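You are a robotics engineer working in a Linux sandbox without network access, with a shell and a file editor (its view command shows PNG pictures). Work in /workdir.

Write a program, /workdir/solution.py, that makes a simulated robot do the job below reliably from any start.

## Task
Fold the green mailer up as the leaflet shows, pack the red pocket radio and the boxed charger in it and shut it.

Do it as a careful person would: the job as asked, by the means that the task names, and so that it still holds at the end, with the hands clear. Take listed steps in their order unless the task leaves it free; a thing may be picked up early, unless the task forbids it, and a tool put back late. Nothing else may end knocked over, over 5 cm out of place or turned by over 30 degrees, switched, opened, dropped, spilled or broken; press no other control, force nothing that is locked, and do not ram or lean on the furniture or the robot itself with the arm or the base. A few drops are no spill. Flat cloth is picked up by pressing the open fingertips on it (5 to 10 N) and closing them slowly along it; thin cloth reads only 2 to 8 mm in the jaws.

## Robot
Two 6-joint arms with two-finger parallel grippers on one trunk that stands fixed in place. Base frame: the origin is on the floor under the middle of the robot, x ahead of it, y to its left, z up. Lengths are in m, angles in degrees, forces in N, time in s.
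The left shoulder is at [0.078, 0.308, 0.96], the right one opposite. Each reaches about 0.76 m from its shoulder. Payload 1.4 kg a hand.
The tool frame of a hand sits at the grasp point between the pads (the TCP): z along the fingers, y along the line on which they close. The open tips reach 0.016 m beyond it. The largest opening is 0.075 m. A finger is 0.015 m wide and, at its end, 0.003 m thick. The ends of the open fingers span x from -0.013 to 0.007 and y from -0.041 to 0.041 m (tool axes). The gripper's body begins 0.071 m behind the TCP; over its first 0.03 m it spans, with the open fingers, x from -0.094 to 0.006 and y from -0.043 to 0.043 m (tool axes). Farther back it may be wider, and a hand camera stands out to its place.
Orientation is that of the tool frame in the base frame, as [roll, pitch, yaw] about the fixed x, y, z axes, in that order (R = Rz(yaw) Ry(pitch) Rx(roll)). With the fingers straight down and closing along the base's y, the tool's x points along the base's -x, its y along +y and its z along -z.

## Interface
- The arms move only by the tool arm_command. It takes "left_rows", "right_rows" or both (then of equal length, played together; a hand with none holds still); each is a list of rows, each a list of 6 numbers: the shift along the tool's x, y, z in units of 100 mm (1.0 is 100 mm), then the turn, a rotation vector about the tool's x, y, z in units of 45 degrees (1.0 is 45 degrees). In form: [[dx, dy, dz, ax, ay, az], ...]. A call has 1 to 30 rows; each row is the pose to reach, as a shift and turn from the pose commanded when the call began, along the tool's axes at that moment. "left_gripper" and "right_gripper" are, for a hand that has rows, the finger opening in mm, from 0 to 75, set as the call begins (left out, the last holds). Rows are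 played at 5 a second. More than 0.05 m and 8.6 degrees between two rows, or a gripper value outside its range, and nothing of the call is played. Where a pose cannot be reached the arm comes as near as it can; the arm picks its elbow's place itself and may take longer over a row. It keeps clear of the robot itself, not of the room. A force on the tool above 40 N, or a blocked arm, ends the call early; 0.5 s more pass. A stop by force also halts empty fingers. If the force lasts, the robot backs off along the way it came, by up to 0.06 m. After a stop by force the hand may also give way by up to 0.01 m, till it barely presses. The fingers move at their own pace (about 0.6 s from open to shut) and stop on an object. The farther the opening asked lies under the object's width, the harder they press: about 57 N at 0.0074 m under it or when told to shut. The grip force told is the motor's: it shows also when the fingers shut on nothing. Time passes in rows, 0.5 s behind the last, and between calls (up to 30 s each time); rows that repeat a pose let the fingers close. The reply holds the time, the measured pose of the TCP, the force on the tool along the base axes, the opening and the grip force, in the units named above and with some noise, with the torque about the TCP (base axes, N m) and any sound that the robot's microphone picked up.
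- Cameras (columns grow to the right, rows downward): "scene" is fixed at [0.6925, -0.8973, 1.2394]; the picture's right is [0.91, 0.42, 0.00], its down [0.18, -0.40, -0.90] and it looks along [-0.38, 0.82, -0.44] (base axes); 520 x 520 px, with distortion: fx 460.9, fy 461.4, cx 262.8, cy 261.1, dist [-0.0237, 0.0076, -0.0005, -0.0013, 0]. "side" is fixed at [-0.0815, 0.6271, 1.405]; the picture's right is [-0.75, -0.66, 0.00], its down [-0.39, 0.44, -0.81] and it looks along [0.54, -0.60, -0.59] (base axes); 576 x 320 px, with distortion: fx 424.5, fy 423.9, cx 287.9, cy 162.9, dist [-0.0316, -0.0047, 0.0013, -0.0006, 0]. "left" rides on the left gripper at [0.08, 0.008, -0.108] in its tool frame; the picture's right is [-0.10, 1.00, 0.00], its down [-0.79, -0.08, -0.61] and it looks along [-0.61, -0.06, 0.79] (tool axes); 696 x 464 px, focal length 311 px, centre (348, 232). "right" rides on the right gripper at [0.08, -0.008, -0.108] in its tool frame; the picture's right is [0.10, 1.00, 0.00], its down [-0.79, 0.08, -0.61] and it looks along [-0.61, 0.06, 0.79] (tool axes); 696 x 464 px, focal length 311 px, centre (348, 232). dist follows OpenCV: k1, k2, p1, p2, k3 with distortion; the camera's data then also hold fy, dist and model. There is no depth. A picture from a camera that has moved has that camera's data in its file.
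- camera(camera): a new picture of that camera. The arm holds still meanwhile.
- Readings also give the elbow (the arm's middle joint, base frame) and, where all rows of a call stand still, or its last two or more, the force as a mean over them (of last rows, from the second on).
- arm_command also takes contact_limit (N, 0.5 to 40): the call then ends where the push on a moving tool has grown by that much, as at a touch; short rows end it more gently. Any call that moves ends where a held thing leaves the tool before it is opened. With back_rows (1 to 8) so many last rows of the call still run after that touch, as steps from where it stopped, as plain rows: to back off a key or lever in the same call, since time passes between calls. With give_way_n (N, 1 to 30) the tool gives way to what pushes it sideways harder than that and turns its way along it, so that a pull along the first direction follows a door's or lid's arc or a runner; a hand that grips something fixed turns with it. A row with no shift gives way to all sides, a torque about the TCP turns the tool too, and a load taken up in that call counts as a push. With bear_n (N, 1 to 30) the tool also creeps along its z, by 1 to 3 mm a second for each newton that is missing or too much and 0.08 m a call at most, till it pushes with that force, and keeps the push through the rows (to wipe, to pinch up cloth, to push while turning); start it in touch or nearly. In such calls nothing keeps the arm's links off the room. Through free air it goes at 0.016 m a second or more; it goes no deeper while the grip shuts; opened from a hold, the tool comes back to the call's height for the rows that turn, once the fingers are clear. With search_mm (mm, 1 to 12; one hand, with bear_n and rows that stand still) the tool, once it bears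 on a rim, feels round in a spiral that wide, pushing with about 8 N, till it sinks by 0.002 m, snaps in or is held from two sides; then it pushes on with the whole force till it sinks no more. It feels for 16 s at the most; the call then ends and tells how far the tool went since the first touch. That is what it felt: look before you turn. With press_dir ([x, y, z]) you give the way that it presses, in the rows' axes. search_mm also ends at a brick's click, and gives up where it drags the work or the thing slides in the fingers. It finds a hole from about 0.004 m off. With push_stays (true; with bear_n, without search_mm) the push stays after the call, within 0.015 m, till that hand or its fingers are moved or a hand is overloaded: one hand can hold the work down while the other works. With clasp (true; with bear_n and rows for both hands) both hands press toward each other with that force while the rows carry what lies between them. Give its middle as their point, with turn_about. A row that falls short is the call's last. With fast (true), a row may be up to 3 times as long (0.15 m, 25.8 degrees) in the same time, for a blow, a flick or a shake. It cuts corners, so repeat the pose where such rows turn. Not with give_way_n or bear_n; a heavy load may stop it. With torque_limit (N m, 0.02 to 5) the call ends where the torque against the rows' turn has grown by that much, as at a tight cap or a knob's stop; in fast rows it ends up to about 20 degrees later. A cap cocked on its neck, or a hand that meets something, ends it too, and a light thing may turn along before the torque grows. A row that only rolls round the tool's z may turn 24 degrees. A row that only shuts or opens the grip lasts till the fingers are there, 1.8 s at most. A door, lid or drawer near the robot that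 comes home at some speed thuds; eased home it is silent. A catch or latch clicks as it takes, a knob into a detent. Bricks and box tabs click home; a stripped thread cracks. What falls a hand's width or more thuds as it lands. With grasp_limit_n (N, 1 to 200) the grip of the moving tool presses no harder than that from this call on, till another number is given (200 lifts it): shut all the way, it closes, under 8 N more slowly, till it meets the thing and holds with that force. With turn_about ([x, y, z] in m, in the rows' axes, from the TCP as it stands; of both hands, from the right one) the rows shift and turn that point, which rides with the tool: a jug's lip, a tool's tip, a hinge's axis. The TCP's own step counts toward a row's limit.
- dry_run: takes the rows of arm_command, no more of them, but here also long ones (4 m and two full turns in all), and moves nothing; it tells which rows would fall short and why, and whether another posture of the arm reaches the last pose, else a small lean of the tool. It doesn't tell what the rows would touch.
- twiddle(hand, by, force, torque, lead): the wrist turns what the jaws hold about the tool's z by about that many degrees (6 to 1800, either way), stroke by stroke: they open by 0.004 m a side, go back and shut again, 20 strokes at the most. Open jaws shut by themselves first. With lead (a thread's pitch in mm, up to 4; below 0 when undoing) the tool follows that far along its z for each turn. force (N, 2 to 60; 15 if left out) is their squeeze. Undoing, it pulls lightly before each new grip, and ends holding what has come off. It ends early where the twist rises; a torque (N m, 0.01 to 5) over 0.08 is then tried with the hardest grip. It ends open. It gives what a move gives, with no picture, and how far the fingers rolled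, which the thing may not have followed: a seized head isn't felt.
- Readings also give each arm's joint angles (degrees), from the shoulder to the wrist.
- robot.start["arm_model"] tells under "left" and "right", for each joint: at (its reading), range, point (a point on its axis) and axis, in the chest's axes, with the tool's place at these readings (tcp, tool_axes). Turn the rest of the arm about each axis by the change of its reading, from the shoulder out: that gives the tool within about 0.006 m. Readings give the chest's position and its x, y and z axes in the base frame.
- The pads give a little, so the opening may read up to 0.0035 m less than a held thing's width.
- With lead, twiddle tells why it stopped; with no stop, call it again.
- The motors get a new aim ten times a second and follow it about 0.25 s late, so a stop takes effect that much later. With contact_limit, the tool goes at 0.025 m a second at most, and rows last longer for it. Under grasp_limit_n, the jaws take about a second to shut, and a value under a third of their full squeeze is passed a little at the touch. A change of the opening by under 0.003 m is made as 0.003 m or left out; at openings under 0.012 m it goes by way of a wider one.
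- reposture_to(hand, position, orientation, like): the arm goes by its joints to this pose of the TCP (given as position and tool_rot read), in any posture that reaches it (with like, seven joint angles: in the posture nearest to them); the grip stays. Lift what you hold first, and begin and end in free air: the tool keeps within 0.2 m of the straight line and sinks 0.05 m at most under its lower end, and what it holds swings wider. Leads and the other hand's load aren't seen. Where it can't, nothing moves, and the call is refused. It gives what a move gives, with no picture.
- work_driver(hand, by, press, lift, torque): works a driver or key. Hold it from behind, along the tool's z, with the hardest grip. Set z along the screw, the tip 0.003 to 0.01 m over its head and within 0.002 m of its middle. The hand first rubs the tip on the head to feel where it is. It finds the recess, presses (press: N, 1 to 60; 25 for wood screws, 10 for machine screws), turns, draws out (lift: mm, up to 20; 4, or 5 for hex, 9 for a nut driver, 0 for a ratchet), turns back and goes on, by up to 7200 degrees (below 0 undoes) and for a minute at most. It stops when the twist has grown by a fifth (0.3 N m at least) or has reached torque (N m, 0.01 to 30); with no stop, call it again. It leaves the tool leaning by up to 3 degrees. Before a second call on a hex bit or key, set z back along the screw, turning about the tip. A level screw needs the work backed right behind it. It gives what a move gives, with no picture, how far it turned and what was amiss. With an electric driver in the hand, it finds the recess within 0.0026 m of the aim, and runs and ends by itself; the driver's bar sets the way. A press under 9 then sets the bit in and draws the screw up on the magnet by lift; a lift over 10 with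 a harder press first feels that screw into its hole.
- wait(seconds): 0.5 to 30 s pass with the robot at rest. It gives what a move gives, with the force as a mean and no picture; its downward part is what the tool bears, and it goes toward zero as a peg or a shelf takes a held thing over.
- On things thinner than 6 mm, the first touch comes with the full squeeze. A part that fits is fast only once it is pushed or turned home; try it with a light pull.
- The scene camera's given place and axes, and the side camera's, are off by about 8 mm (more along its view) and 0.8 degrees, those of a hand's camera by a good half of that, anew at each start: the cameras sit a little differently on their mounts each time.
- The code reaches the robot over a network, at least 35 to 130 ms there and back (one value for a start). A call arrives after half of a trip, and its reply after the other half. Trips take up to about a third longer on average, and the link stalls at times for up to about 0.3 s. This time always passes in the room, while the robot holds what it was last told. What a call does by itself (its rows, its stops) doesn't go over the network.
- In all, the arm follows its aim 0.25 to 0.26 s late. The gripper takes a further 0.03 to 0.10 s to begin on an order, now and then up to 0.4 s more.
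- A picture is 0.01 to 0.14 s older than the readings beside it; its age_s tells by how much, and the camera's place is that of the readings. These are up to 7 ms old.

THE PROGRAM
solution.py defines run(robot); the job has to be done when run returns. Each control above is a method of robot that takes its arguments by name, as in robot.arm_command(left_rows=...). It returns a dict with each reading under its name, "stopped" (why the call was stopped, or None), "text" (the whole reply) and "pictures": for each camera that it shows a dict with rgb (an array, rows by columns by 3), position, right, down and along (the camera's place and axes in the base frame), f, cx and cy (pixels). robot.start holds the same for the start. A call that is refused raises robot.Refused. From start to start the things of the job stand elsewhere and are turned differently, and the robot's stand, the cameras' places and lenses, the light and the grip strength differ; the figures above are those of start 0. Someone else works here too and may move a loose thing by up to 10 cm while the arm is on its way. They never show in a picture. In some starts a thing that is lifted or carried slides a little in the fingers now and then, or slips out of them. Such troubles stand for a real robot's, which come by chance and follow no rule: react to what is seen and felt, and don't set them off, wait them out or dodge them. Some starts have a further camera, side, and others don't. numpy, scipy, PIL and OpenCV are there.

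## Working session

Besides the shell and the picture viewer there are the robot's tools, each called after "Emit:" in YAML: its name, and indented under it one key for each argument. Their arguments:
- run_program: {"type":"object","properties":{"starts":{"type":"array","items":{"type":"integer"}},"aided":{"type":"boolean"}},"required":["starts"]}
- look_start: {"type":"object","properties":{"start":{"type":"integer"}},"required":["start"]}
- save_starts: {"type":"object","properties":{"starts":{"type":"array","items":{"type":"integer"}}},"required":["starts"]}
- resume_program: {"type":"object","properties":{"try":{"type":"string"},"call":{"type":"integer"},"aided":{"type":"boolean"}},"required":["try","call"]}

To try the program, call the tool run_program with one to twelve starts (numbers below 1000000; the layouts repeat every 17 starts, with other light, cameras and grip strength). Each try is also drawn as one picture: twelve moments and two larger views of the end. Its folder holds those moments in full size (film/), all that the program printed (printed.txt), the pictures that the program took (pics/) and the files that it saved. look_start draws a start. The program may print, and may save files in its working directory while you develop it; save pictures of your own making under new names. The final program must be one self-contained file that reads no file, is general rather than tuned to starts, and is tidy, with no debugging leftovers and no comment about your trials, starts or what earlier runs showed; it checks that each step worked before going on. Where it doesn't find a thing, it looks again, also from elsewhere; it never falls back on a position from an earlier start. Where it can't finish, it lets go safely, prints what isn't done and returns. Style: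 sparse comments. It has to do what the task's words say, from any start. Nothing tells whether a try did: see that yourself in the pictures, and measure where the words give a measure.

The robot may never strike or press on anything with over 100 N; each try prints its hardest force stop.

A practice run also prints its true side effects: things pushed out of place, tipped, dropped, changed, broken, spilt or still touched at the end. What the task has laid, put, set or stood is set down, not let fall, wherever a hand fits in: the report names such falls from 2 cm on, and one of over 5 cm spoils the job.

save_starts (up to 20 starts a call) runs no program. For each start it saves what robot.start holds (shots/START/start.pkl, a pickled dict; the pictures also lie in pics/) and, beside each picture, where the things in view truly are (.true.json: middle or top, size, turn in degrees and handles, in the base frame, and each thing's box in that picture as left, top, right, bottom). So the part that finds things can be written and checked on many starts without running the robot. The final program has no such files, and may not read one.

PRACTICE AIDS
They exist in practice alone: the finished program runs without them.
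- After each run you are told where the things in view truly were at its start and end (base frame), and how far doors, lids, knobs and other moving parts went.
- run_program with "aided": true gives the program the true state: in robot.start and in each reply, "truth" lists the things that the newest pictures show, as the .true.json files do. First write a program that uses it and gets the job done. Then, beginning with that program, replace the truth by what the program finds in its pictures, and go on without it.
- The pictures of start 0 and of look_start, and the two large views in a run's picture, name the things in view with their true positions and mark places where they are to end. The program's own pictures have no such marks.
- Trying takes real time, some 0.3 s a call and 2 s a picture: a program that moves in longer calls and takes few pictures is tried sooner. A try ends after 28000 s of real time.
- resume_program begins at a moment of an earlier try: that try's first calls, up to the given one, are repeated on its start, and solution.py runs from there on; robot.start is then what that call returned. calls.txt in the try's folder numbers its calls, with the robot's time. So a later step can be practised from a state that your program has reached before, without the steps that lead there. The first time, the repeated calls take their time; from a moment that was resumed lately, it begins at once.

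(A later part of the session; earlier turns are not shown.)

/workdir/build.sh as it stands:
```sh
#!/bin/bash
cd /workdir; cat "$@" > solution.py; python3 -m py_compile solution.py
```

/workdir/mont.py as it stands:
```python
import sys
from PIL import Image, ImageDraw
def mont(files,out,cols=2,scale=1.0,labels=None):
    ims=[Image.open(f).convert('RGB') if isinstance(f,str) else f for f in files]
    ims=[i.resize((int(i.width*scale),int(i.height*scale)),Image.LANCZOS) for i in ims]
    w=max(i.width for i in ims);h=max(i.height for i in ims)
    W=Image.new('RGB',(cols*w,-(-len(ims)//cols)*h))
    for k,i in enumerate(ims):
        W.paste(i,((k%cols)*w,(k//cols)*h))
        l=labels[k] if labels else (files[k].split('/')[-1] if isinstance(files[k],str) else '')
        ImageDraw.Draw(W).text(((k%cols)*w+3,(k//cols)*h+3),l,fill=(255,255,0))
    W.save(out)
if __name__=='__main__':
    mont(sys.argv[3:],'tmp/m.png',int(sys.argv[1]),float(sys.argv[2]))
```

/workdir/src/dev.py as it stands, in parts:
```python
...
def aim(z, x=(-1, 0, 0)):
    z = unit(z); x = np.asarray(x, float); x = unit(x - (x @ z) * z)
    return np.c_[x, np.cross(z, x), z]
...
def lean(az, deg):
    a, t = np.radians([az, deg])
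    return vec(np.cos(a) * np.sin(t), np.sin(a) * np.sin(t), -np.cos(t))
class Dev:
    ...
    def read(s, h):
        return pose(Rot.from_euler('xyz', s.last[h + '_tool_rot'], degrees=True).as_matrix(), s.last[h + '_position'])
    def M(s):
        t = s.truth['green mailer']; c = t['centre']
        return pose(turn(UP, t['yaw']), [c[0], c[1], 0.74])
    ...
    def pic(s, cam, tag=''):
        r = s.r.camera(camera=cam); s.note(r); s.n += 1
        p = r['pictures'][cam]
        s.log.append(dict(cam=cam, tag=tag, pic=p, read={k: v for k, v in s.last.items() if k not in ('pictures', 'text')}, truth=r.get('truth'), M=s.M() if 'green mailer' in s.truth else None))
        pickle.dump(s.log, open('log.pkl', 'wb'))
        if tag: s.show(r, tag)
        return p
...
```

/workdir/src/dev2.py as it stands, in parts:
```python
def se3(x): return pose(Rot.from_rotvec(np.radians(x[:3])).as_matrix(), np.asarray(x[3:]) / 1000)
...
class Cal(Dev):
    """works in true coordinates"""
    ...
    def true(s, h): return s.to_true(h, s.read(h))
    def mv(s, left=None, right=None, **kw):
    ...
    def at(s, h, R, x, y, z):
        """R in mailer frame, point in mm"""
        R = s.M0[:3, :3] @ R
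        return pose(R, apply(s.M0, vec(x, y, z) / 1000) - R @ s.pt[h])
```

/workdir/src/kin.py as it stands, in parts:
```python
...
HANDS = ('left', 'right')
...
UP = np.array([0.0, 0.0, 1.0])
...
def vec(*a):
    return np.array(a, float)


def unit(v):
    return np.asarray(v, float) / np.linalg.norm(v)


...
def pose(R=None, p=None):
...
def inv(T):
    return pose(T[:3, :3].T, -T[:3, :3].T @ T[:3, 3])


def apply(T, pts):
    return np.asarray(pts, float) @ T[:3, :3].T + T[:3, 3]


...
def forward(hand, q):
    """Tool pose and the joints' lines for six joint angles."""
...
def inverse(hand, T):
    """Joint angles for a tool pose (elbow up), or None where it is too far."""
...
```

```bash
cd /workdir; cat > t5.py <<'EOF'
exec(open('src/kin.py').read())
import pickle,sys
np.set_printoptions(suppress=True,precision=2,linewidth=200)
jl=pickle.load(open(sys.argv[1]+'/jl.pkl','rb'))
def jac(h,q):
    T,lines=forward(h,q)
    return np.array([np.r_[np.cross(a,T[:3,3]-p),a] for p,a in lines]).T
for h in HANDS:
  A=[];B=[]
  for cmd,r in jl:
    T=pose(Rot.from_euler('xyz',r[h+'_tool_rot'],degrees=True).as_matrix(),r[h+'_position'])
    q=inverse(h,T);qc=inverse(h,cmd[h])
    tau=-jac(h,q).T@np.r_[r[h+'_force'],r[h+'_moment']]
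    A.append(np.radians(qc-q));B.append(tau)
    if np.linalg.norm(r[h+'_force'])>5 and len(A)<8: print(h,qc-q,tau,tau/np.radians(qc-q))
  A=np.array(A);B=np.array(B)
  print(h,(A*B).sum(0)/(A*A).sum(0),'res',np.std(B-A*(A*B).sum(0)/(A*A).sum(0),0),'free tau',np.median(abs(B),0))
EOF
python3 t5.py runs/006_start3
```

```text
left [-0.12  1.94  1.11 -1.54  1.15 -0.24] [ 0.73  2.45  0.92 -0.08  0.2  -0.08] [-339.37   72.23   47.39    2.92   10.18   18.8 ]
left [-0.1   1.94  1.07 -1.45  1.25 -0.23] [ 0.7   2.62  0.85 -0.17  0.25 -0.04] [-388.22   77.55   45.57    6.65   11.68   10.07]
left [-0.1   1.92  1.1  -1.47  1.25 -0.23] [ 0.33  2.5   1.03  0.01  0.36 -0.11] [-191.73   74.55   53.8    -0.55   16.65   28.28]
left [-0.08  1.94  0.98 -1.23  1.3  -0.2 ] [ 0.23  2.44  0.82 -0.13  0.43 -0.12] [-168.15   72.08   47.92    6.04   18.73   33.22]
left [-0.04  1.88  1.04 -1.16  1.36 -0.28] [ 0.37  2.52  0.75 -0.2   0.37 -0.06] [-545.68   76.68   41.34   10.04   15.74   11.92]
left [-116.93   78.95   51.77    3.47   13.48   16.41] res [0.24 0.25 0.31 0.13 0.08 0.04] free tau [0.34 2.5  0.9  0.08 0.37 0.09]
right [-1.96  1.95 -0.78 -5.52  1.6  -1.05] [-2.61  2.28 -1.13 -1.41  0.42 -0.29] [76.3  67.1  82.82 14.67 15.15 15.85]
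right [67.3  40.92 34.5  11.71 14.42  9.98] res [0.3  0.37 0.34 0.27 0.08 0.05] free tau [0.18 0.14 0.26 0.16 0.11 0.02]
```

```bash
cd /workdir; cat >> src/dev2.py <<'EOF'
    def push(s, h, T, F):
        """true-frame aim that makes the tip at T press with F (mailer frame)"""
        F = s.M0[:3, :3] @ np.asarray(F, float); b = se3(s.cal[h][1])
        q = inverse(h, inv(b) @ T); T0, lines = forward(h, q); p = apply(T0, s.pt[h])
        tau = np.array([np.cross(a, p - c) @ F for c, a in lines])
        return b @ forward(h, q + tau * GIVE)[0]
GIVE = np.degrees(1 / vec(78, 78, 78, 15, 15, 15)) + vec(.05, .05, .05, .45, .45, .1)
EOF
cat > src/e4.py <<'EOF'
def run(robot):
    d = Cal(robot, 3); d.M0 = d.M()
    Rl = aim(lean(20,25), (0,-1,0))
    d.mv(left=d.at('left',Rl,-60,30,80), right=pose(aim(lean(0,0)), (0.35,-0.3,0.9)), lg=0, rg=30, quiet=True)
    d.mv(left=d.at('left',Rl,-60,30,10), quiet=True); d.mv(left=[d.at('left',Rl,-60,30,2),d.push('left',d.at('left',Rl,-60,30,3),(0,0,-10))], hold=3)
    d.pt['right'] = vec(-0.003,0.0165,0.016)
    Rr = aim(lean(90,30), (1,0,0))
    d.pt['right'][1] *= 1 if (Rr@vec(0,1,0))[1] < 0 else -1
    X = 40
    def arc(a, r, f=0):
        c,s=np.cos(np.radians(a)),np.sin(np.radians(a))
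        return d.push('right',d.at('right',Rr,X,-51.4-r*c,1+r*s),(0,f*c,-f*s))
    d.mv(right=d.at('right',Rr,X,-115,35),quiet=True)
    d.mv(right=d.at('right',Rr,X,-115,-2), hold=3)
    d.mv(right=d.push('right',d.at('right',Rr,X,-110,0),(0,5,-1)), hold=3,step=0.004)
    for a in (15,30,45):
        d.mv(right=arc(a,58,4), hold=3,step=0.003); d.pic('right',f'arc{a}')
    d.mv(right=arc(40,75), hold=3); d.pic('right','off')
    d.r.wait(seconds=10); d.pic('right','10s')
    for top in (60,90,110,130):
        d.mv(right=[arc(20,75),arc(3,70),arc(3,45)],quiet=True)
        d.mv(right=[arc(a,45) for a in np.arange(10,top+1,10)],hold=3); d.pic('right',f'arc{top}')
        d.mv(right=[arc(a,45) for a in np.arange(top,9,-10)]+[arc(5,70)],hold=3,quiet=True); d.pic('right',f'off')
        d.r.wait(seconds=10); d.pic('right','10s')
    d.r.wait(seconds=30); d.pic('right','40s'); d.pic('scene','40s')
EOF
./build.sh src/kin.py src/dev.py src/dev2.py src/e4.py
```

```text
(no output)
```

Emit:
run_program:
  starts: [3]
  aided: true

```text
start 3: the program ran to its end; ended at 137 s after 47 calls; force stops 0; side effects: order box is still touched; picture: runs/007_start3/film.png
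truly, at the start (base frame, m): green mailer middle [0.428, 0.02, 0.741], turned -82.0 degrees; red pocket radio middle [0.429, -0.362, 0.749], turned 87.0 degrees; green mailer inside top [0.432, 0.02, 0.743], turned -82.0 degrees; boxed charger middle [0.352, 0.433, 0.748], turned -139.0 degrees; green mailer right front ear middle [0.365, -0.103, 0.741], turned to -0.0 degrees (shut 90.0, open 0.0); green mailer front wall middle [0.348, 0.008, 0.741], turned to 0.0 degrees (shut 90.0, open 0.0); green mailer right outer wall middle [0.445, -0.102, 0.741], turned to -0.0 degrees (shut 90.0, open 0.0); green mailer right wall top middle [0.449, -0.134, 0.741], turned to -0.0 degrees (shut 90.0, open 0.0); green mailer right inner wall middle [0.454, -0.165, 0.741], turned to -0.0 degrees (shut 90.0, open 0.0); green mailer left front ear middle [0.333, 0.12, 0.741], turned to -0.0 degrees (shut 90.0, open 0.0); green mailer left inner wall middle [0.401, 0.204, 0.741], turned to -0.0 degrees (shut 90.0, open 0.0); green mailer left wall top middle [0.406, 0.173, 0.741], turned to -0.0 degrees (shut 90.0, open 0.0); green mailer left outer wall middle [0.41, 0.141, 0.741], turned to -0.0 degrees (shut 90.0, open 0.0); green mailer right back ear middle [0.522, -0.08, 0.741], turned to 0.0 degrees (shut 90.0, open 0.0); green mailer back wall middle [0.507, 0.031, 0.741], turned to -0.0 degrees (shut 90.0, open 0.0); green mailer left back ear middle [0.49, 0.142, 0.741], turned to 0.0 degrees (shut 90.0, open 0.0)
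truly, at the end (base frame, m): green mailer middle [0.428, 0.02, 0.741], turned -82.0 degrees; green mailer inside top [0.432, 0.02, 0.743], turned -82.0 degrees; boxed charger middle [0.352, 0.433, 0.748], turned -139.0 degrees; green mailer front wall middle [0.348, 0.008, 0.742], turned to -0.0 degrees (shut 90.0, open 0.0); green mailer left outer wall middle [0.41, 0.141, 0.741], turned to 0.0 degrees (shut 90.0, open 0.0); green mailer left back ear middle [0.49, 0.142, 0.742], turned to 0.0 degrees (shut 90.0, open 0.0); green mailer right front ear middle [0.365, -0.103, 0.742], turned to 0.0 degrees (shut 90.0, open 0.0); green mailer back wall middle [0.507, 0.031, 0.741], turned to 0.0 degrees (shut 90.0, open 0.0); green mailer left wall top middle [0.406, 0.173, 0.742], turned to -0.0 degrees (shut 90.0, open 0.0); green mailer left front ear middle [0.333, 0.12, 0.742], turned to 0.0 degrees (shut 90.0, open 0.0); green mailer left inner wall middle [0.401, 0.204, 0.741], turned to -0.0 degrees (shut 90.0, open 0.0); green mailer left lid wing middle [0.571, 0.144, 0.741], turned to 0.0 degrees (shut 90.0, open 0.0); green mailer right outer wall middle [0.445, -0.102, 0.742], turned to -0.0 degrees (shut 90.0, open 0.0); green mailer lid middle [0.585, 0.042, 0.741], turned to -0.0 degrees (shut 90.0, open 0.0); green mailer right wall top middle [0.45, -0.134, 0.741], turned to -0.0 degrees (shut 90.0, open 0.0); green mailer right inner wall middle [0.454, -0.165, 0.741], turned to 0.0 degrees (shut 90.0, open 0.0)
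truly, parts that move: green mailer right front ear turns from 90 (shut) to 0 (open) degrees: -0 at the start, -0 to -0 on the way, 0 at the end; green mailer front wall turns from 90 (shut) to 0 (open) degrees: 0 at the start, 0 to 0 on the way, -0 at the end; green mailer right outer wall turns from 90 (shut) to 0 (open) degrees: -0 at the start, -0 to -0 on the way, -0 at the end; green mailer right wall top turns from 90 (shut) to 0 (open) degrees: -0 at the start, -0 to -0 on the way, -0 at the end; green mailer right inner wall turns from 90 (shut) to 0 (open) degrees: -0 at the start, -0 to -0 on the way, 0 at the end; green mailer left front ear turns from 90 (shut) to 0 (open) degrees: -0 at the start, -0 to -0 on the way, 0 at the end; green mailer left inner wall turns from 90 (shut) to 0 (open) degrees: -0 at the start, -0 to -0 on the way, -0 at the end; green mailer left wall top turns from 90 (shut) to 0 (open) degrees: -0 at the start, -0 to -0 on the way, -0 at the end
#3 l [-61.4  29.3   1.7] lag [-23.3 -25.7 -31.8] F [-0.4 -0.6 10.1] w 0.0 
#5 r [  40.4 -115.     0.3] lag [-0.4 -0.1 -2.3] F [ 0.8 -1.6  3.6] w 30.2 
#6 r [ 33.4 -91.   10.5] lag [0.2 1.6 0.4] F [ 1.  -0.9  0.8] w 30.5 
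#7 r [ 36.8 -92.9  21.2] lag [-1.1  0.5  2.2] F [-0.6  0.4 -1.2] w 30.5 
    arc15 M[0.428, 0.02, 0.741] y-82.0 t0
#9 r [ 37.9 -91.   30.7] lag [-0.   0.1  2.5] F [-0.4  0.3 -1.1] w 30.5 
    arc30 M[0.428, 0.02, 0.741] y-82.0 t0
#11 r [ 41.4 -88.   37.9] lag [-1.3  1.2  2.7] F [-0.7 -0.1 -1.2] w 30.5 
    arc45 M[0.428, 0.02, 0.741] y-82.0 t0
#13 r [  40.  -107.    47.7] lag [ 0.  -1.8  1.5] F [-1.2  1.1 -1. ] w 30.5 
    off M[0.428, 0.02, 0.741] y-82.0 t0
    10s M[0.428, 0.02, 0.741] y-82.0 t0
#17 r [ 41.6 -75.4  37.4] lag [-1.6  1.5  2.6] F [ 0.5 -0.8 -0.9] w 30.5 
    arc60 M[0.428, 0.02, 0.741] y-82.0 t0
    off M[0.428, 0.02, 0.741] y-82.0 t0
    10s M[0.428, 0.02, 0.741] y-82.0 t0
#23 r [ 40.8 -51.3  47.4] lag [-0.9 -0.2 -1.4] F [ 1.4 -1.8  0.6] w 30.5 
    arc90 M[0.428, 0.02, 0.741] y-82.0 t0
    off M[0.428, 0.02, 0.741] y-82.0 t0
    10s M[0.428, 0.02, 0.741] y-82.0 t0
#29 r [ 39.4 -37.2  43.5] lag [ 0.5  1.2 -0.3] F [ 1.3 -1.4  0.4] w 30.5 
    arc110 M[0.428, 0.02, 0.741] y-82.0 t0
    off M[0.428, 0.02, 0.741] y-82.0 t0
    10s M[0.428, 0.02, 0.741] y-82.0 t0
#35 r [ 40.8 -22.9  35.6] lag [-0.9  0.4 -0.1] F [ 2.  -2.4  0.6] w 30.5 
    arc130 M[0.428, 0.02, 0.741] y-82.0 t0
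    off M[0.428, 0.02, 0.741] y-82.0 t0
    10s M[0.428, 0.02, 0.741] y-82.0 t0
    40s M[0.428, 0.02, 0.741] y-82.0 t0
    40s M[0.428, 0.02, 0.741] y-82.0 t0
```

```bash
cd /workdir; python3 - <<'EOF'
s=open('src/e4.py').read()
s=s.replace("""    d.mv(right=d.at('right',Rr,X,-115,-2), hold=3)
    d.mv(right=d.push('right',d.at('right',Rr,X,-110,0),(0,5,-1)), hold=3,step=0.004)
""","""    P=lambda y,z,fy,fz: d.push('right',d.at('right',Rr,X,y,z),(0,fy,fz))
    d.mv(right=[P(-115,4,0,0),P(-115,0,0,-2)], hold=3)
    d.mv(right=[P(-115,0,2,-2),P(-108,0,3,-2)], hold=3,step=0.004)
    d.mv(right=P(-109,0,6,-2), hold=3,step=0.004)
""").replace("arc(a,58,4)","arc(a,58,5)")
s=s.replace("""    d.mv(right=arc(40,75), hold=3); d.pic('right','off')
""","""    if d.truth['front wall']['now']<10: return
    d.mv(right=arc(40,75), hold=3); d.pic('right','off')
""")
open('src/e4.py','w').write(s)
EOF
./build.sh src/kin.py src/dev.py src/dev2.py src/e4.py
```

```text
(no output)
```

Emit:
run_program:
  starts: [3]
  aided: true

```text
start 3: the program ran to its end; ended at 21 s after 13 calls; force stops 0; side effects: order box is still touched; picture: runs/008_start3/film.png
truly, at the start (base frame, m): green mailer middle [0.428, 0.02, 0.741], turned -82.0 degrees; red pocket radio middle [0.429, -0.362, 0.749], turned 87.0 degrees; green mailer inside top [0.432, 0.02, 0.743], turned -82.0 degrees; boxed charger middle [0.352, 0.433, 0.748], turned -139.0 degrees; green mailer right front ear middle [0.365, -0.103, 0.741], turned to -0.0 degrees (shut 90.0, open 0.0); green mailer front wall middle [0.348, 0.008, 0.741], turned to 0.0 degrees (shut 90.0, open 0.0); green mailer right outer wall middle [0.445, -0.102, 0.741], turned to -0.0 degrees (shut 90.0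, open 0.0); green mailer right wall top middle [0.449, -0.134, 0.741], turned to -0.0 degrees (shut 90.0, open 0.0); green mailer right inner wall middle [0.454, -0.165, 0.741], turned to -0.0 degrees (shut 90.0, open 0.0); green mailer left front ear middle [0.333, 0.12, 0.741], turned to -0.0 degrees (shut 90.0, open 0.0); green mailer left inner wall middle [0.401, 0.204, 0.741], turned to -0.0 degrees (shut 90.0, open 0.0); green mailer left wall top middle [0.406, 0.173, 0.741], turned to -0.0 degrees (shut 90.0, open 0.0); green mailer left outer wall middle [0.41, 0.141, 0.741], turned to -0.0 degrees (shut 90.0, open 0.0); green mailer right back ear middle [0.522, -0.08, 0.741], turned to 0.0 degrees (shut 90.0, open 0.0); green mailer back wall middle [0.507, 0.031, 0.741], turned to -0.0 degrees (shut 90.0, open 0.0); green mailer left back ear middle [0.49, 0.142, 0.741], turned to 0.0 degrees (shut 90.0, open 0.0)
truly, at the end (base frame, m): green mailer middle [0.432, 0.019, 0.741], turned -80.0 degrees; red pocket radio middle [0.429, -0.362, 0.749], turned 87.0 degrees; green mailer inside top [0.436, 0.02, 0.743], turned -80.0 degrees; boxed charger middle [0.352, 0.433, 0.748], turned -139.0 degrees; green mailer left outer wall middle [0.41, 0.14, 0.742], turned to 0.0 degrees (shut 90.0, open 0.0); green mailer front wall middle [0.353, 0.005, 0.742], turned to -0.0 degrees (shut 90.0, open 0.0); green mailer left back ear middle [0.49, 0.144, 0.742], turned to 0.0 degrees (shut 90.0, open 0.0); green mailer back wall middle [0.511, 0.033, 0.742], turned to 0.0 degrees (shut 90.0, open 0.0); green mailer left wall top middle [0.405, 0.171, 0.742], turned to -0.0 degrees (shut 90.0, open 0.0); green mailer right front ear middle [0.374, -0.106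, 0.742], turned to 0.0 degrees (shut 90.0, open 0.0); green mailer left front ear middle [0.334, 0.116, 0.742], turned to 0.0 degrees (shut 90.0, open 0.0); green mailer left inner wall middle [0.399, 0.202, 0.742], turned to -0.0 degrees (shut 90.0, open 0.0); green mailer right outer wall middle [0.453, -0.102, 0.742], turned to 0.0 degrees (shut 90.0, open 0.0); green mailer left lid wing middle [0.571, 0.148, 0.742], turned to 0.5 degrees (shut 90.0, open 0.0); green mailer lid middle [0.589, 0.047, 0.742], turned to -0.0 degrees (shut 90.0, open 0.0); green mailer right wall top middle [0.459, -0.133, 0.742], turned to 0.0 degrees (shut 90.0, open 0.0)
truly, parts that move: green mailer right front ear turns from 90 (shut) to 0 (open) degrees: -0 at the start, -0 to -0 on the way, 0 at the end; green mailer front wall turns from 90 (shut) to 0 (open) degrees: 0 at the start, 0 to 0 on the way, -0 at the end; green mailer right outer wall turns from 90 (shut) to 0 (open) degrees: -0 at the start, -0 to -0 on the way, 0 at the end; green mailer right wall top turns from 90 (shut) to 0 (open) degrees: -0 at the start, -0 to -0 on the way, 0 at the end; green mailer right inner wall turns from 90 (shut) to 0 (open) degrees: -0 at the start, -0 to -0 on the way, -0 at the end; green mailer left front ear turns from 90 (shut) to 0 (open) degrees: -0 at the start, -0 to -0 on the way, 0 at the end; green mailer left inner wall turns from 90 (shut) to 0 (open) degrees: -0 at the start, -0 to -0 on the way, -0 at the end; green mailer left wall top turns from 90 (shut) to 0 (open) degrees: -0 at the start, -0 to -0 on the way, -0 at the end
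#3 l [-61.3  29.    1.6] lag [-23.4 -25.5 -31.8] F [-0.1  0.5 10.7] w 0.0 
#5 r [  40.7 -116.5    0. ] lag [ 2.3 -3.6 -5.5] F [ 1.1 -1.6  4.1] w 30.2 
#6 r [  39.7 -108.7    0.4] lag [-1.8  9.6  1.9] F [ 1.7 -3.5  1.3] w 30.5 
#7 r [  39.5 -103.6    2. ] lag [-6.1 17.4  8.8] F [ 1.3 -3.7  0.3] w 30.5 
#8 r [ 33.7 -90.5  22.7] lag [0.9 1.9 2.7] F [-1.5  0.5 -1.2] w 30.5 
    arc15 M[0.432, 0.019, 0.741] y-80.0 t0 llw=0.5
#10 r [ 38.5 -89.9  31.1] lag [-1.2  1.6  2.9] F [ 0.1 -0.2 -1.6] w 30.5 
    arc30 M[0.432, 0.019, 0.741] y-80.0 t0 llw=0.5
#12 r [ 40.6 -86.7  37.6] lag [-0.4  1.3  2.6] F [-0.4 -0.3 -0.8] w 30.5 
    arc45 M[0.432, 0.019, 0.741] y-80.0 t0 llw=0.5
```

```bash
cd /workdir; cat >> src/dev2.py <<'EOF'
def tipM(d, h): return apply(inv(d.M0) @ d.true(h), d.pt[h]) * 1000
def catch(d, h, R, p, u, f=5.5):
    """p: edge point (mm), u: push direction"""
    p = vec(*p); u = unit(u); a = p - 5 * u
    P = lambda q, fu, fz: d.push(h, d.at(h, R, *q), fu * u + fz * UP)
    d.mv(**{h: P(a + 30 * UP, 0, 0)}, quiet=True)
    d.mv(**{h: [P(a + 4 * UP, 0, 0), P(a, 0, -1.5)]}, hold=2)
    z = tipM(d, h)[2]
    for fu in (1.5, 2.5, 3.5, 4.5, f):
        q = tipM(d, h); q[2] = z
        d.mv(**{h: P(q + 1.0 * u, fu, -2.0)}, hold=1, step=0.004)
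    return tipM(d, h)
EOF
python3 - <<'EOF'
s=open('src/e4.py').read()
a=s.index("    d.mv(right=d.at('right',Rr,X,-115,35)"); b=s.index("    for a in (15,30,45)")
s=s[:a]+"    q=catch(d,'right',Rr,(X,-109.4,0),(0,1,0))\n"+s[b:]
s=s.replace("-60,30,","X,35,").replace("(0,0,-10)","(0,0,-14)").replace("    X = 40\n","").replace("    Rl =","    X = -25\n    Rl =").replace("for a in (15,30,45)","for a in (5,10,20,30,45)")
open('src/e4.py','w').write(s)
EOF
./build.sh src/kin.py src/dev.py src/dev2.py src/e4.py
```

```text
(no output)
```

Emit:
run_program:
  starts: [3]
  aided: true

```text
start 3: the program ran to its end; ended at 26 s after 20 calls; force stops 0; side effects: order box is still touched; picture: runs/009_start3/film.png
truly, at the start (base frame, m): green mailer middle [0.428, 0.02, 0.741], turned -82.0 degrees; red pocket radio middle [0.429, -0.362, 0.749], turned 87.0 degrees; green mailer inside top [0.432, 0.02, 0.743], turned -82.0 degrees; boxed charger middle [0.352, 0.433, 0.748], turned -139.0 degrees; green mailer right front ear middle [0.365, -0.103, 0.741], turned to -0.0 degrees (shut 90.0, open 0.0); green mailer front wall middle [0.348, 0.008, 0.741], turned to 0.0 degrees (shut 90.0, open 0.0); green mailer right outer wall middle [0.445, -0.102, 0.741], turned to -0.0 degrees (shut 90.0, open 0.0); green mailer right wall top middle [0.449, -0.134, 0.741], turned to -0.0 degrees (shut 90.0, open 0.0); green mailer right inner wall middle [0.454, -0.165, 0.741], turned to -0.0 degrees (shut 90.0, open 0.0); green mailer left front ear middle [0.333, 0.12, 0.741], turned to -0.0 degrees (shut 90.0, open 0.0); green mailer left inner wall middle [0.401, 0.204, 0.741], turned to -0.0 degrees (shut 90.0, open 0.0); green mailer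 left wall top middle [0.406, 0.173, 0.741], turned to -0.0 degrees (shut 90.0, open 0.0); green mailer left outer wall middle [0.41, 0.141, 0.741], turned to -0.0 degrees (shut 90.0, open 0.0); green mailer right back ear middle [0.522, -0.08, 0.741], turned to 0.0 degrees (shut 90.0, open 0.0); green mailer back wall middle [0.507, 0.031, 0.741], turned to -0.0 degrees (shut 90.0, open 0.0); green mailer left back ear middle [0.49, 0.142, 0.741], turned to 0.0 degrees (shut 90.0, open 0.0)
truly, at the end (base frame, m): green mailer middle [0.428, 0.02, 0.741], turned -82.0 degrees; red pocket radio middle [0.429, -0.362, 0.749], turned 87.0 degrees; green mailer inside top [0.432, 0.02, 0.743], turned -82.0 degrees; boxed charger middle [0.352, 0.433, 0.748], turned -139.0 degrees; green mailer front wall middle [0.349, 0.008, 0.742], turned to 0.6 degrees (shut 90.0, open 0.0); green mailer back wall middle [0.508, 0.031, 0.742], turned to 0.0 degrees (shut 90.0, open 0.0); green mailer left back ear middle [0.49, 0.142, 0.742], turned to 0.0 degrees (shut 90.0, open 0.0); green mailer left outer wall middle [0.411, 0.141, 0.742], turned to 0.0 degrees (shut 90.0, open 0.0); green mailer left front ear middle [0.334, 0.12, 0.742], turned to 0.0 degrees (shut 90.0, open 0.0); green mailer left wall top middle [0.406, 0.173, 0.742], turned to -0.0 degrees (shut 90.0, open 0.0); green mailer lid middle [0.586, 0.043, 0.742], turned to -0.0 degrees (shut 90.0, open 0.0); green mailer right front ear middle [0.366, -0.103, 0.742], turned to 0.0 degrees (shut 90.0, open 0.0); green mailer left lid wing middle [0.572, 0.145, 0.742], turned to 0.0 degrees (shut 90.0, open 0.0); green mailer right back ear middle [0.522, -0.08, 0.742], turned to 0.0 degrees (shut 90.0, open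 0.0); green mailer left inner wall middle [0.402, 0.204, 0.742], turned to -0.0 degrees (shut 90.0, open 0.0); green mailer right outer wall middle [0.446, -0.101, 0.742], turned to 0.0 degrees (shut 90.0, open 0.0)
truly, parts that move: green mailer right front ear turns from 90 (shut) to 0 (open) degrees: -0 at the start, -0 to -0 on the way, 0 at the end; green mailer front wall turns from 90 (shut) to 0 (open) degrees: 0 at the start, 0 to 1 on the way, 0.6 at the end; green mailer right outer wall turns from 90 (shut) to 0 (open) degrees: -0 at the start, -0 to -0 on the way, 0 at the end; green mailer right wall top turns from 90 (shut) to 0 (open) degrees: -0 at the start, -0 to -0 on the way, -0 at the end; green mailer right inner wall turns from 90 (shut) to 0 (open) degrees: -0 at the start, -0 to -0 on the way, -0 at the end; green mailer left front ear turns from 90 (shut) to 0 (open) degrees: -0 at the start, -0 to -0 on the way, 0 at the end; green mailer left inner wall turns from 90 (shut) to 0 (open) degrees: -0 at the start, -0 to -0 on the way, -0 at the end; green mailer left wall top turns from 90 (shut) to 0 (open) degrees: -0 at the start, -0 to -0 on the way, -0 at the end
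#3 l [-27.1  33.9   0.4] lag [-37.1 -37.6 -47.8] F [-0.6 -0.3 14.2] w 0.0 
#5 r [ -23.8 -116.3    1.1] lag [ 1.4 -1.7 -6. ] F [ 1.7 -1.3  3.6] w 30.2 
#6 r [ -22.9 -114.9    1.1] lag [ 0.8  1.6 -2.9] F [-0.6 -1.6  2. ] w 30.5 
#7 r [ -21.8 -111.     1. ] lag [-0.5  3.7 -0.4] F [ 0.9 -1.8  1.9] w 30.5 
#8 r [ -21.3 -108.7    1.3] lag [-1.   9.7  1.9] F [ 1.  -4.3  1.1] w 30.5 
#9 r [ -21.  -108.1    1.3] lag [-1.7 16.1  4.6] F [-2.4 -4.2  2.9] w 30.5 
#10 r [ -20.7 -107.5    1.3] lag [-2.6 20.5  7.3] F [ 1.4 -6.   1.9] w 30.8 
#11 r [ -21.3 -107.4    3.7] lag [-7.7 19.6 13.6] F [-0.2 -3.1 -1.1] w 30.5 
    arc5 M[0.428, 0.02, 0.741] y-82.0 t0 fw=1.0
#13 r [-26.5 -96.   14.5] lag [-1.7  7.5  6.1] F [-0.3 -0.9 -0.9] w 30.5 
    arc10 M[0.428, 0.02, 0.741] y-82.0 t0 fw=0.6
#15 r [-25.7 -93.7  21. ] lag [-0.8  4.8  5.7] F [-0.7 -0.5 -1.5] w 30.2 
    arc20 M[0.428, 0.02, 0.741] y-82.0 t0 fw=0.6
#17 r [-22.2 -96.4  24.3] lag [-2.6  8.2  7.7] F [ 0.5 -1.6 -1.4] w 30.2 
    arc30 M[0.428, 0.02, 0.741] y-82.0 t0 fw=0.6
#19 r [-20.3 -98.6  26. ] lag [-2.1 13.5 11.9] F [-1.1 -2.2 -2.3] w 30.2 
    arc45 M[0.428, 0.02, 0.741] y-82.0 t0 fw=0.6
```

```bash
cd /workdir; ls runs/009_start3/pics runs/009_start3/film | tr '\n' ' '; python3 -c "
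from PIL import Image
from mont import mont
import glob
f=sorted(glob.glob('runs/009_start3/pics/*right.png'))
g=sorted(glob.glob('runs/009_start3/film/*.png'))
print(Image.open(g[0]).size,Image.open('runs/009_start3/film.png').size)
mont([Image.open(f[1]).crop((260,130,440,250)).resize((720,480),Image.LANCZOS),f[-1],g[6],g[-1]],'tmp/m.png',2)"
```

```text
runs/009_start3/film: 00_0s.png 01_0s.png 02_6s.png 03_6s.png 04_11s.png 05_11s.png 06_17s.png 07_17s.png 08_23s.png 09_23s.png 10_26s.png 11_26s.png  runs/009_start3/pics: 000_left.json 000_left.png 000_right.json 000_right.png 000_scene.json 000_scene.png 000_side.json 000_side.png 015_right.json 015_right.png 017_right.json 017_right.png 020_right.json 020_right.png 022_right.json 022_right.png 024_right.json 024_right.png (640, 400) (1280, 1000)
```

View /workdir/tmp/m.png

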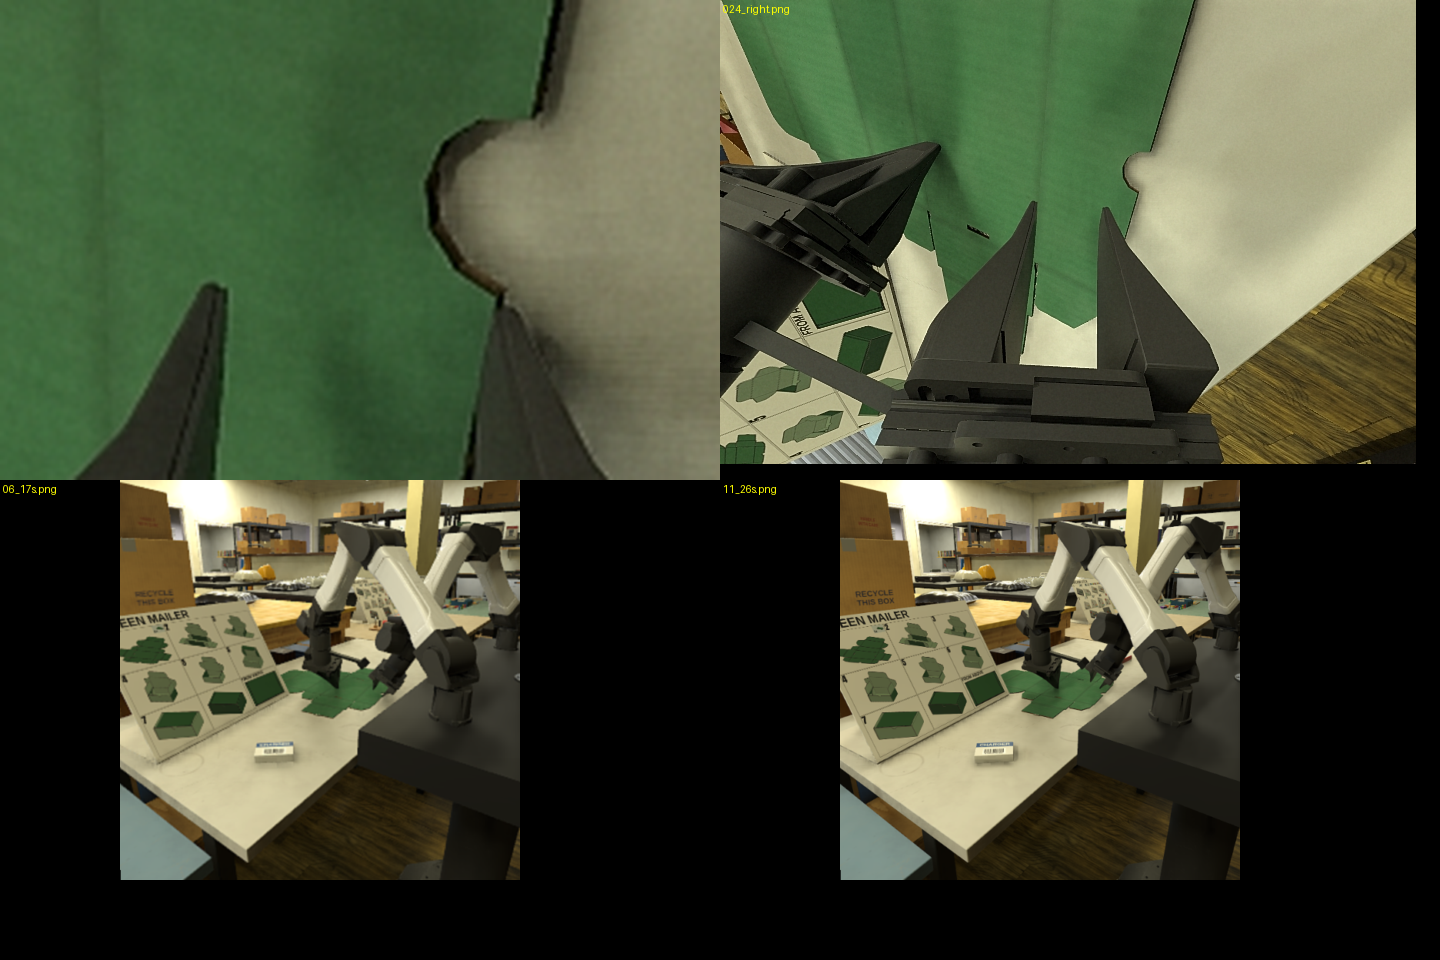

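```bash
cd /workdir; cat > src/e5.py <<'EOF'
def run(robot):
    d = Cal(robot, 3); d.M0 = d.M()
    Rl = aim(lean(0,35), (0,-1,0)); Y=-76
    d.mv(left=d.at('left',Rl,60,Y,80), right=pose(aim(lean(0,0)), (0.35,-0.3,0.9)), lg=0, rg=30, quiet=True)
    d.mv(left=d.at('left',Rl,60,Y,10), quiet=True); d.mv(left=[d.at('left',Rl,60,Y,2),d.push('left',d.at('left',Rl,60,Y,3),(0,0,-12))], hold=3)
    d.pt['right'] = vec(-0.003,-0.0165,0.016)
    Rr = aim(lean(180,30), (0,-1,0))
    q = catch(d,'right',Rr,(137.3,Y,0),(-1,0,0),6)
    def arc(a, r, f=0, t=0):
        c,s=np.cos(np.radians(a)),np.sin(np.radians(a))
        return d.push('right',d.at('right',Rr,90+r*c,Y,q[2]+r*s),(-f*c-t*s,0,-f*s+t*c))
    r0=q[0]-90
    for a in (3,8,15,25,40):
        d.mv(right=arc(a,r0,6,0.5), hold=2,step=0.003); d.pic('right',f'arc{a}')
    if d.truth['right front ear']['now']<10: return
    d.mv(right=arc(38,65), hold=3); d.pic('right','off')
    d.r.wait(seconds=10); d.pic('right','10s')
    d.mv(left=[d.at('left',Rl,60,Y,3),d.at('left',Rl,60,Y,10),d.at('left',Rl,20,Y,10),d.at('left',Rl,20,Y,2),d.push('left',d.at('left',Rl,20,Y,3),(0,0,-12))],quiet=True)
    d.pt['right'] = vec(-0.003,0,0.016); Rr = aim(lean(180,45), (0,-1,0))
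    d.mv(right=arc(20,65),rg=0,quiet=True)
    for top in (60,90,120,150):
        d.mv(right=[arc(20,60),arc(3,55),arc(3,35)],quiet=True)
        d.mv(right=[arc(a,35) for a in np.arange(10,top+1,10)],hold=3); d.pic('right',f'arc{top}')
        d.mv(right=[arc(a,35) for a in np.arange(top,9,-10)]+[arc(5,60)],hold=3,quiet=True); d.pic('right',f'off')
        d.r.wait(seconds=10); d.pic('right','10s')
    d.r.wait(seconds=30); d.pic('right','40s'); d.pic('scene','40s')
EOF
./build.sh src/kin.py src/dev.py src/dev2.py src/e5.py
```

```text
(no output)
```

Emit:
run_program:
  starts: [3]
  aided: true

```text
start 3: the program ran to its end; ended at 23 s after 20 calls; force stops 0; side effects: order box front is still touched; picture: runs/010_start3/film.png
truly, at the start (base frame, m): green mailer middle [0.428, 0.02, 0.741], turned -82.0 degrees; red pocket radio middle [0.429, -0.362, 0.749], turned 87.0 degrees; green mailer inside top [0.432, 0.02, 0.743], turned -82.0 degrees; boxed charger middle [0.352, 0.433, 0.748], turned -139.0 degrees; green mailer right front ear middle [0.365, -0.103, 0.741], turned to -0.0 degrees (shut 90.0, open 0.0); green mailer front wall middle [0.348, 0.008, 0.741], turned to 0.0 degrees (shut 90.0, open 0.0); green mailer right outer wall middle [0.445, -0.102, 0.741], turned to -0.0 degrees (shut 90.0, open 0.0); green mailer right wall top middle [0.449, -0.134, 0.741], turned to -0.0 degrees (shut 90.0, open 0.0); green mailer right inner wall middle [0.454, -0.165, 0.741], turned to -0.0 degrees (shut 90.0, open 0.0); green mailer left front ear middle [0.333, 0.12, 0.741], turned to -0.0 degrees (shut 90.0, open 0.0); green mailer left inner wall middle [0.401, 0.204, 0.741], turned to -0.0 degrees (shut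 90.0, open 0.0); green mailer left wall top middle [0.406, 0.173, 0.741], turned to -0.0 degrees (shut 90.0, open 0.0); green mailer left outer wall middle [0.41, 0.141, 0.741], turned to -0.0 degrees (shut 90.0, open 0.0); green mailer right back ear middle [0.522, -0.08, 0.741], turned to 0.0 degrees (shut 90.0, open 0.0); green mailer back wall middle [0.507, 0.031, 0.741], turned to -0.0 degrees (shut 90.0, open 0.0); green mailer left back ear middle [0.49, 0.142, 0.741], turned to 0.0 degrees (shut 90.0, open 0.0)
truly, at the end (base frame, m): green mailer middle [0.428, 0.02, 0.742], turned -82.0 degrees; red pocket radio middle [0.429, -0.362, 0.749], turned 87.0 degrees; green mailer inside top [0.431, 0.02, 0.743], turned -82.0 degrees; boxed charger middle [0.352, 0.433, 0.748], turned -139.0 degrees; green mailer right front ear middle [0.365, -0.103, 0.741], turned to 0.0 degrees (shut 90.0, open 0.0); green mailer front wall middle [0.348, 0.008, 0.741], turned to -0.0 degrees (shut 90.0, open 0.0); green mailer right outer wall middle [0.445, -0.102, 0.742], turned to 0.0 degrees (shut 90.0, open 0.0); green mailer right wall top middle [0.449, -0.134, 0.742], turned to -0.0 degrees (shut 90.0, open 0.0); green mailer right inner wall middle [0.454, -0.165, 0.742], turned to -0.0 degrees (shut 90.0, open 0.0); green mailer left front ear middle [0.333, 0.12, 0.742], turned to 0.0 degrees (shut 90.0, open 0.0); green mailer back wall middle [0.507, 0.031, 0.742], turned to -0.0 degrees (shut 90.0, open 0.0); green mailer right back ear middle [0.522, -0.08, 0.742], turned to 0.0 degrees (shut 90.0, open 0.0); green mailer left outer wall middle [0.41, 0.141, 0.742], turned to -0.0 degrees (shut 90.0, open 0.0); green mailer left wall top middle [0.406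, 0.173, 0.742], turned to -0.0 degrees (shut 90.0, open 0.0); green mailer left back ear middle [0.49, 0.142, 0.742], turned to -0.0 degrees (shut 90.0, open 0.0); green mailer lid middle [0.585, 0.042, 0.742], turned to 0.0 degrees (shut 90.0, open 0.0)
truly, parts that move: green mailer right front ear turns from 90 (shut) to 0 (open) degrees: -0 at the start, -0 to 6.6 on the way, 0 at the end; green mailer front wall turns from 90 (shut) to 0 (open) degrees: 0 at the start, 0 to 0 on the way, -0 at the end; green mailer right outer wall turns from 90 (shut) to 0 (open) degrees: -0 at the start, -0 to -0 on the way, 0 at the end; green mailer right wall top turns from 90 (shut) to 0 (open) degrees: -0 at the start, -0 to -0 on the way, -0 at the end; green mailer right inner wall turns from 90 (shut) to 0 (open) degrees: -0 at the start, -0 to -0 on the way, -0 at the end; green mailer left front ear turns from 90 (shut) to 0 (open) degrees: -0 at the start, -0 to -0 on the way, 0 at the end; green mailer left inner wall turns from 90 (shut) to 0 (open) degrees: -0 at the start, -0 to -0 on the way, -0 at the end; green mailer left wall top turns from 90 (shut) to 0 (open) degrees: -0 at the start, -0 to -0 on the way, -0 at the end
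#3 l [ 58.1 -77.9   2.2] lag [-41.8 -22.  -47.4] F [-1.5 -0.4 13.1] w 0.0 
#5 r [145.2 -76.9  -1.3] lag [-1.1 -0.9 -2.2] F [ 1.1 -1.1  3.1] w 30.2 
#6 r [143.8 -76.2  -1.4] lag [-2.7 -3.1 -2.8] F [ 0.6 -2.7  1.9] w 30.5 
#7 r [138.8 -78.   -1. ] lag [-2.7 -0.8 -1.9] F [ 0.6 -1.9  1.7] w 30.5 
#8 r [136.2 -77.1  -0.9] lag [-8.8 -3.4 -0.7] F [3.7 1.7 2.9] w 30.5 
#9 r [135.9 -77.1  -1. ] lag [-14.7  -2.6   0.7] F [3.4 0.6 3.2] w 30.5 
#10 r [135.4 -77.   -1. ] lag [-20.   -2.9   2.7] F [6.8 0.1 2.8] w 30.8 
#11 r [135.5 -76.6  -0.1] lag [-22.4   0.3   9.9] F [ 4.9  0.8 -1. ] w 30.8 
    arc3 M[0.428, 0.02, 0.742] y-82.0 t0 rfe=0.5
#13 r [135.5 -76.9   1.9] lag [-22.1   0.   10.5] F [ 5.5  0.4 -1.5] w 30.8 
    arc8 M[0.428, 0.02, 0.742] y-82.0 t0 rfe=2.9
#15 r [135.1 -76.6   5. ] lag [-21.6  -1.1  10.9] F [ 4.5  1.3 -1.1] w 30.8 
    arc15 M[0.428, 0.02, 0.742] y-82.0 t0 rfe=6.6
#17 r [117.5 -78.6  17. ] lag [-4.5 -0.1  3.4] F [-0.   1.  -2.1] w 30.5 
    arc25 M[0.428, 0.02, 0.742] y-82.0 t0
#19 r [112.5 -81.4  23.3] lag [-1.5  1.2  2.6] F [-0.2  2.1 -1.4] w 30.5 
    arc40 M[0.428, 0.02, 0.742] y-82.0 t0
```

```bash
cd /workdir; python3 - <<'EOF'
s=open('src/e5.py').read()
a=s.index("    Rr = aim(lean(180,30)"); b=s.index("    d.mv(right=arc(38,65)")
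s=s[:a]+"""    def arc(a, r, f=0, t=0):
        c,s=np.cos(np.radians(a)),np.sin(np.radians(a))
        return d.push('right',d.at('right',Rr,90+r*c,Y,q[2]+r*s),(-f*c-t*s,0,-f*s+t*c))
    for tilt,f in ((30,6),(15,6),(5,6),(15,9),(45,8)):
        print('tilt',tilt,f)
        Rr = aim(lean(180,tilt), (0,-1,0))
        q = catch(d,'right',Rr,(137.3,Y,0),(-1,0,0),f); r0=q[0]-90
        d.mv(right=[arc(a,r0,f,1) for a in (10,20,30,40)], hold=1); d.pic('right',f'arc')
        if d.truth['right front ear']['now']>15: break
        d.mv(right=arc(40,70),quiet=True)
    else: return
"""+s[b:]
open('src/e5.py','w').write(s)
s=open('src/dev2.py').read()
s=s.replace("P(a, 0, -1.5)]}, hold=2)","P(a, 0, -1.5)]}, hold=2, quiet=True)").replace("hold=1, step=0.004)\n    return","hold=1, step=0.004, quiet=fu<f)\n    return")
open('src/dev2.py','w').write(s)
EOF
./build.sh src/kin.py src/dev.py src/dev2.py src/e5.py
```

```text
(no output)
```

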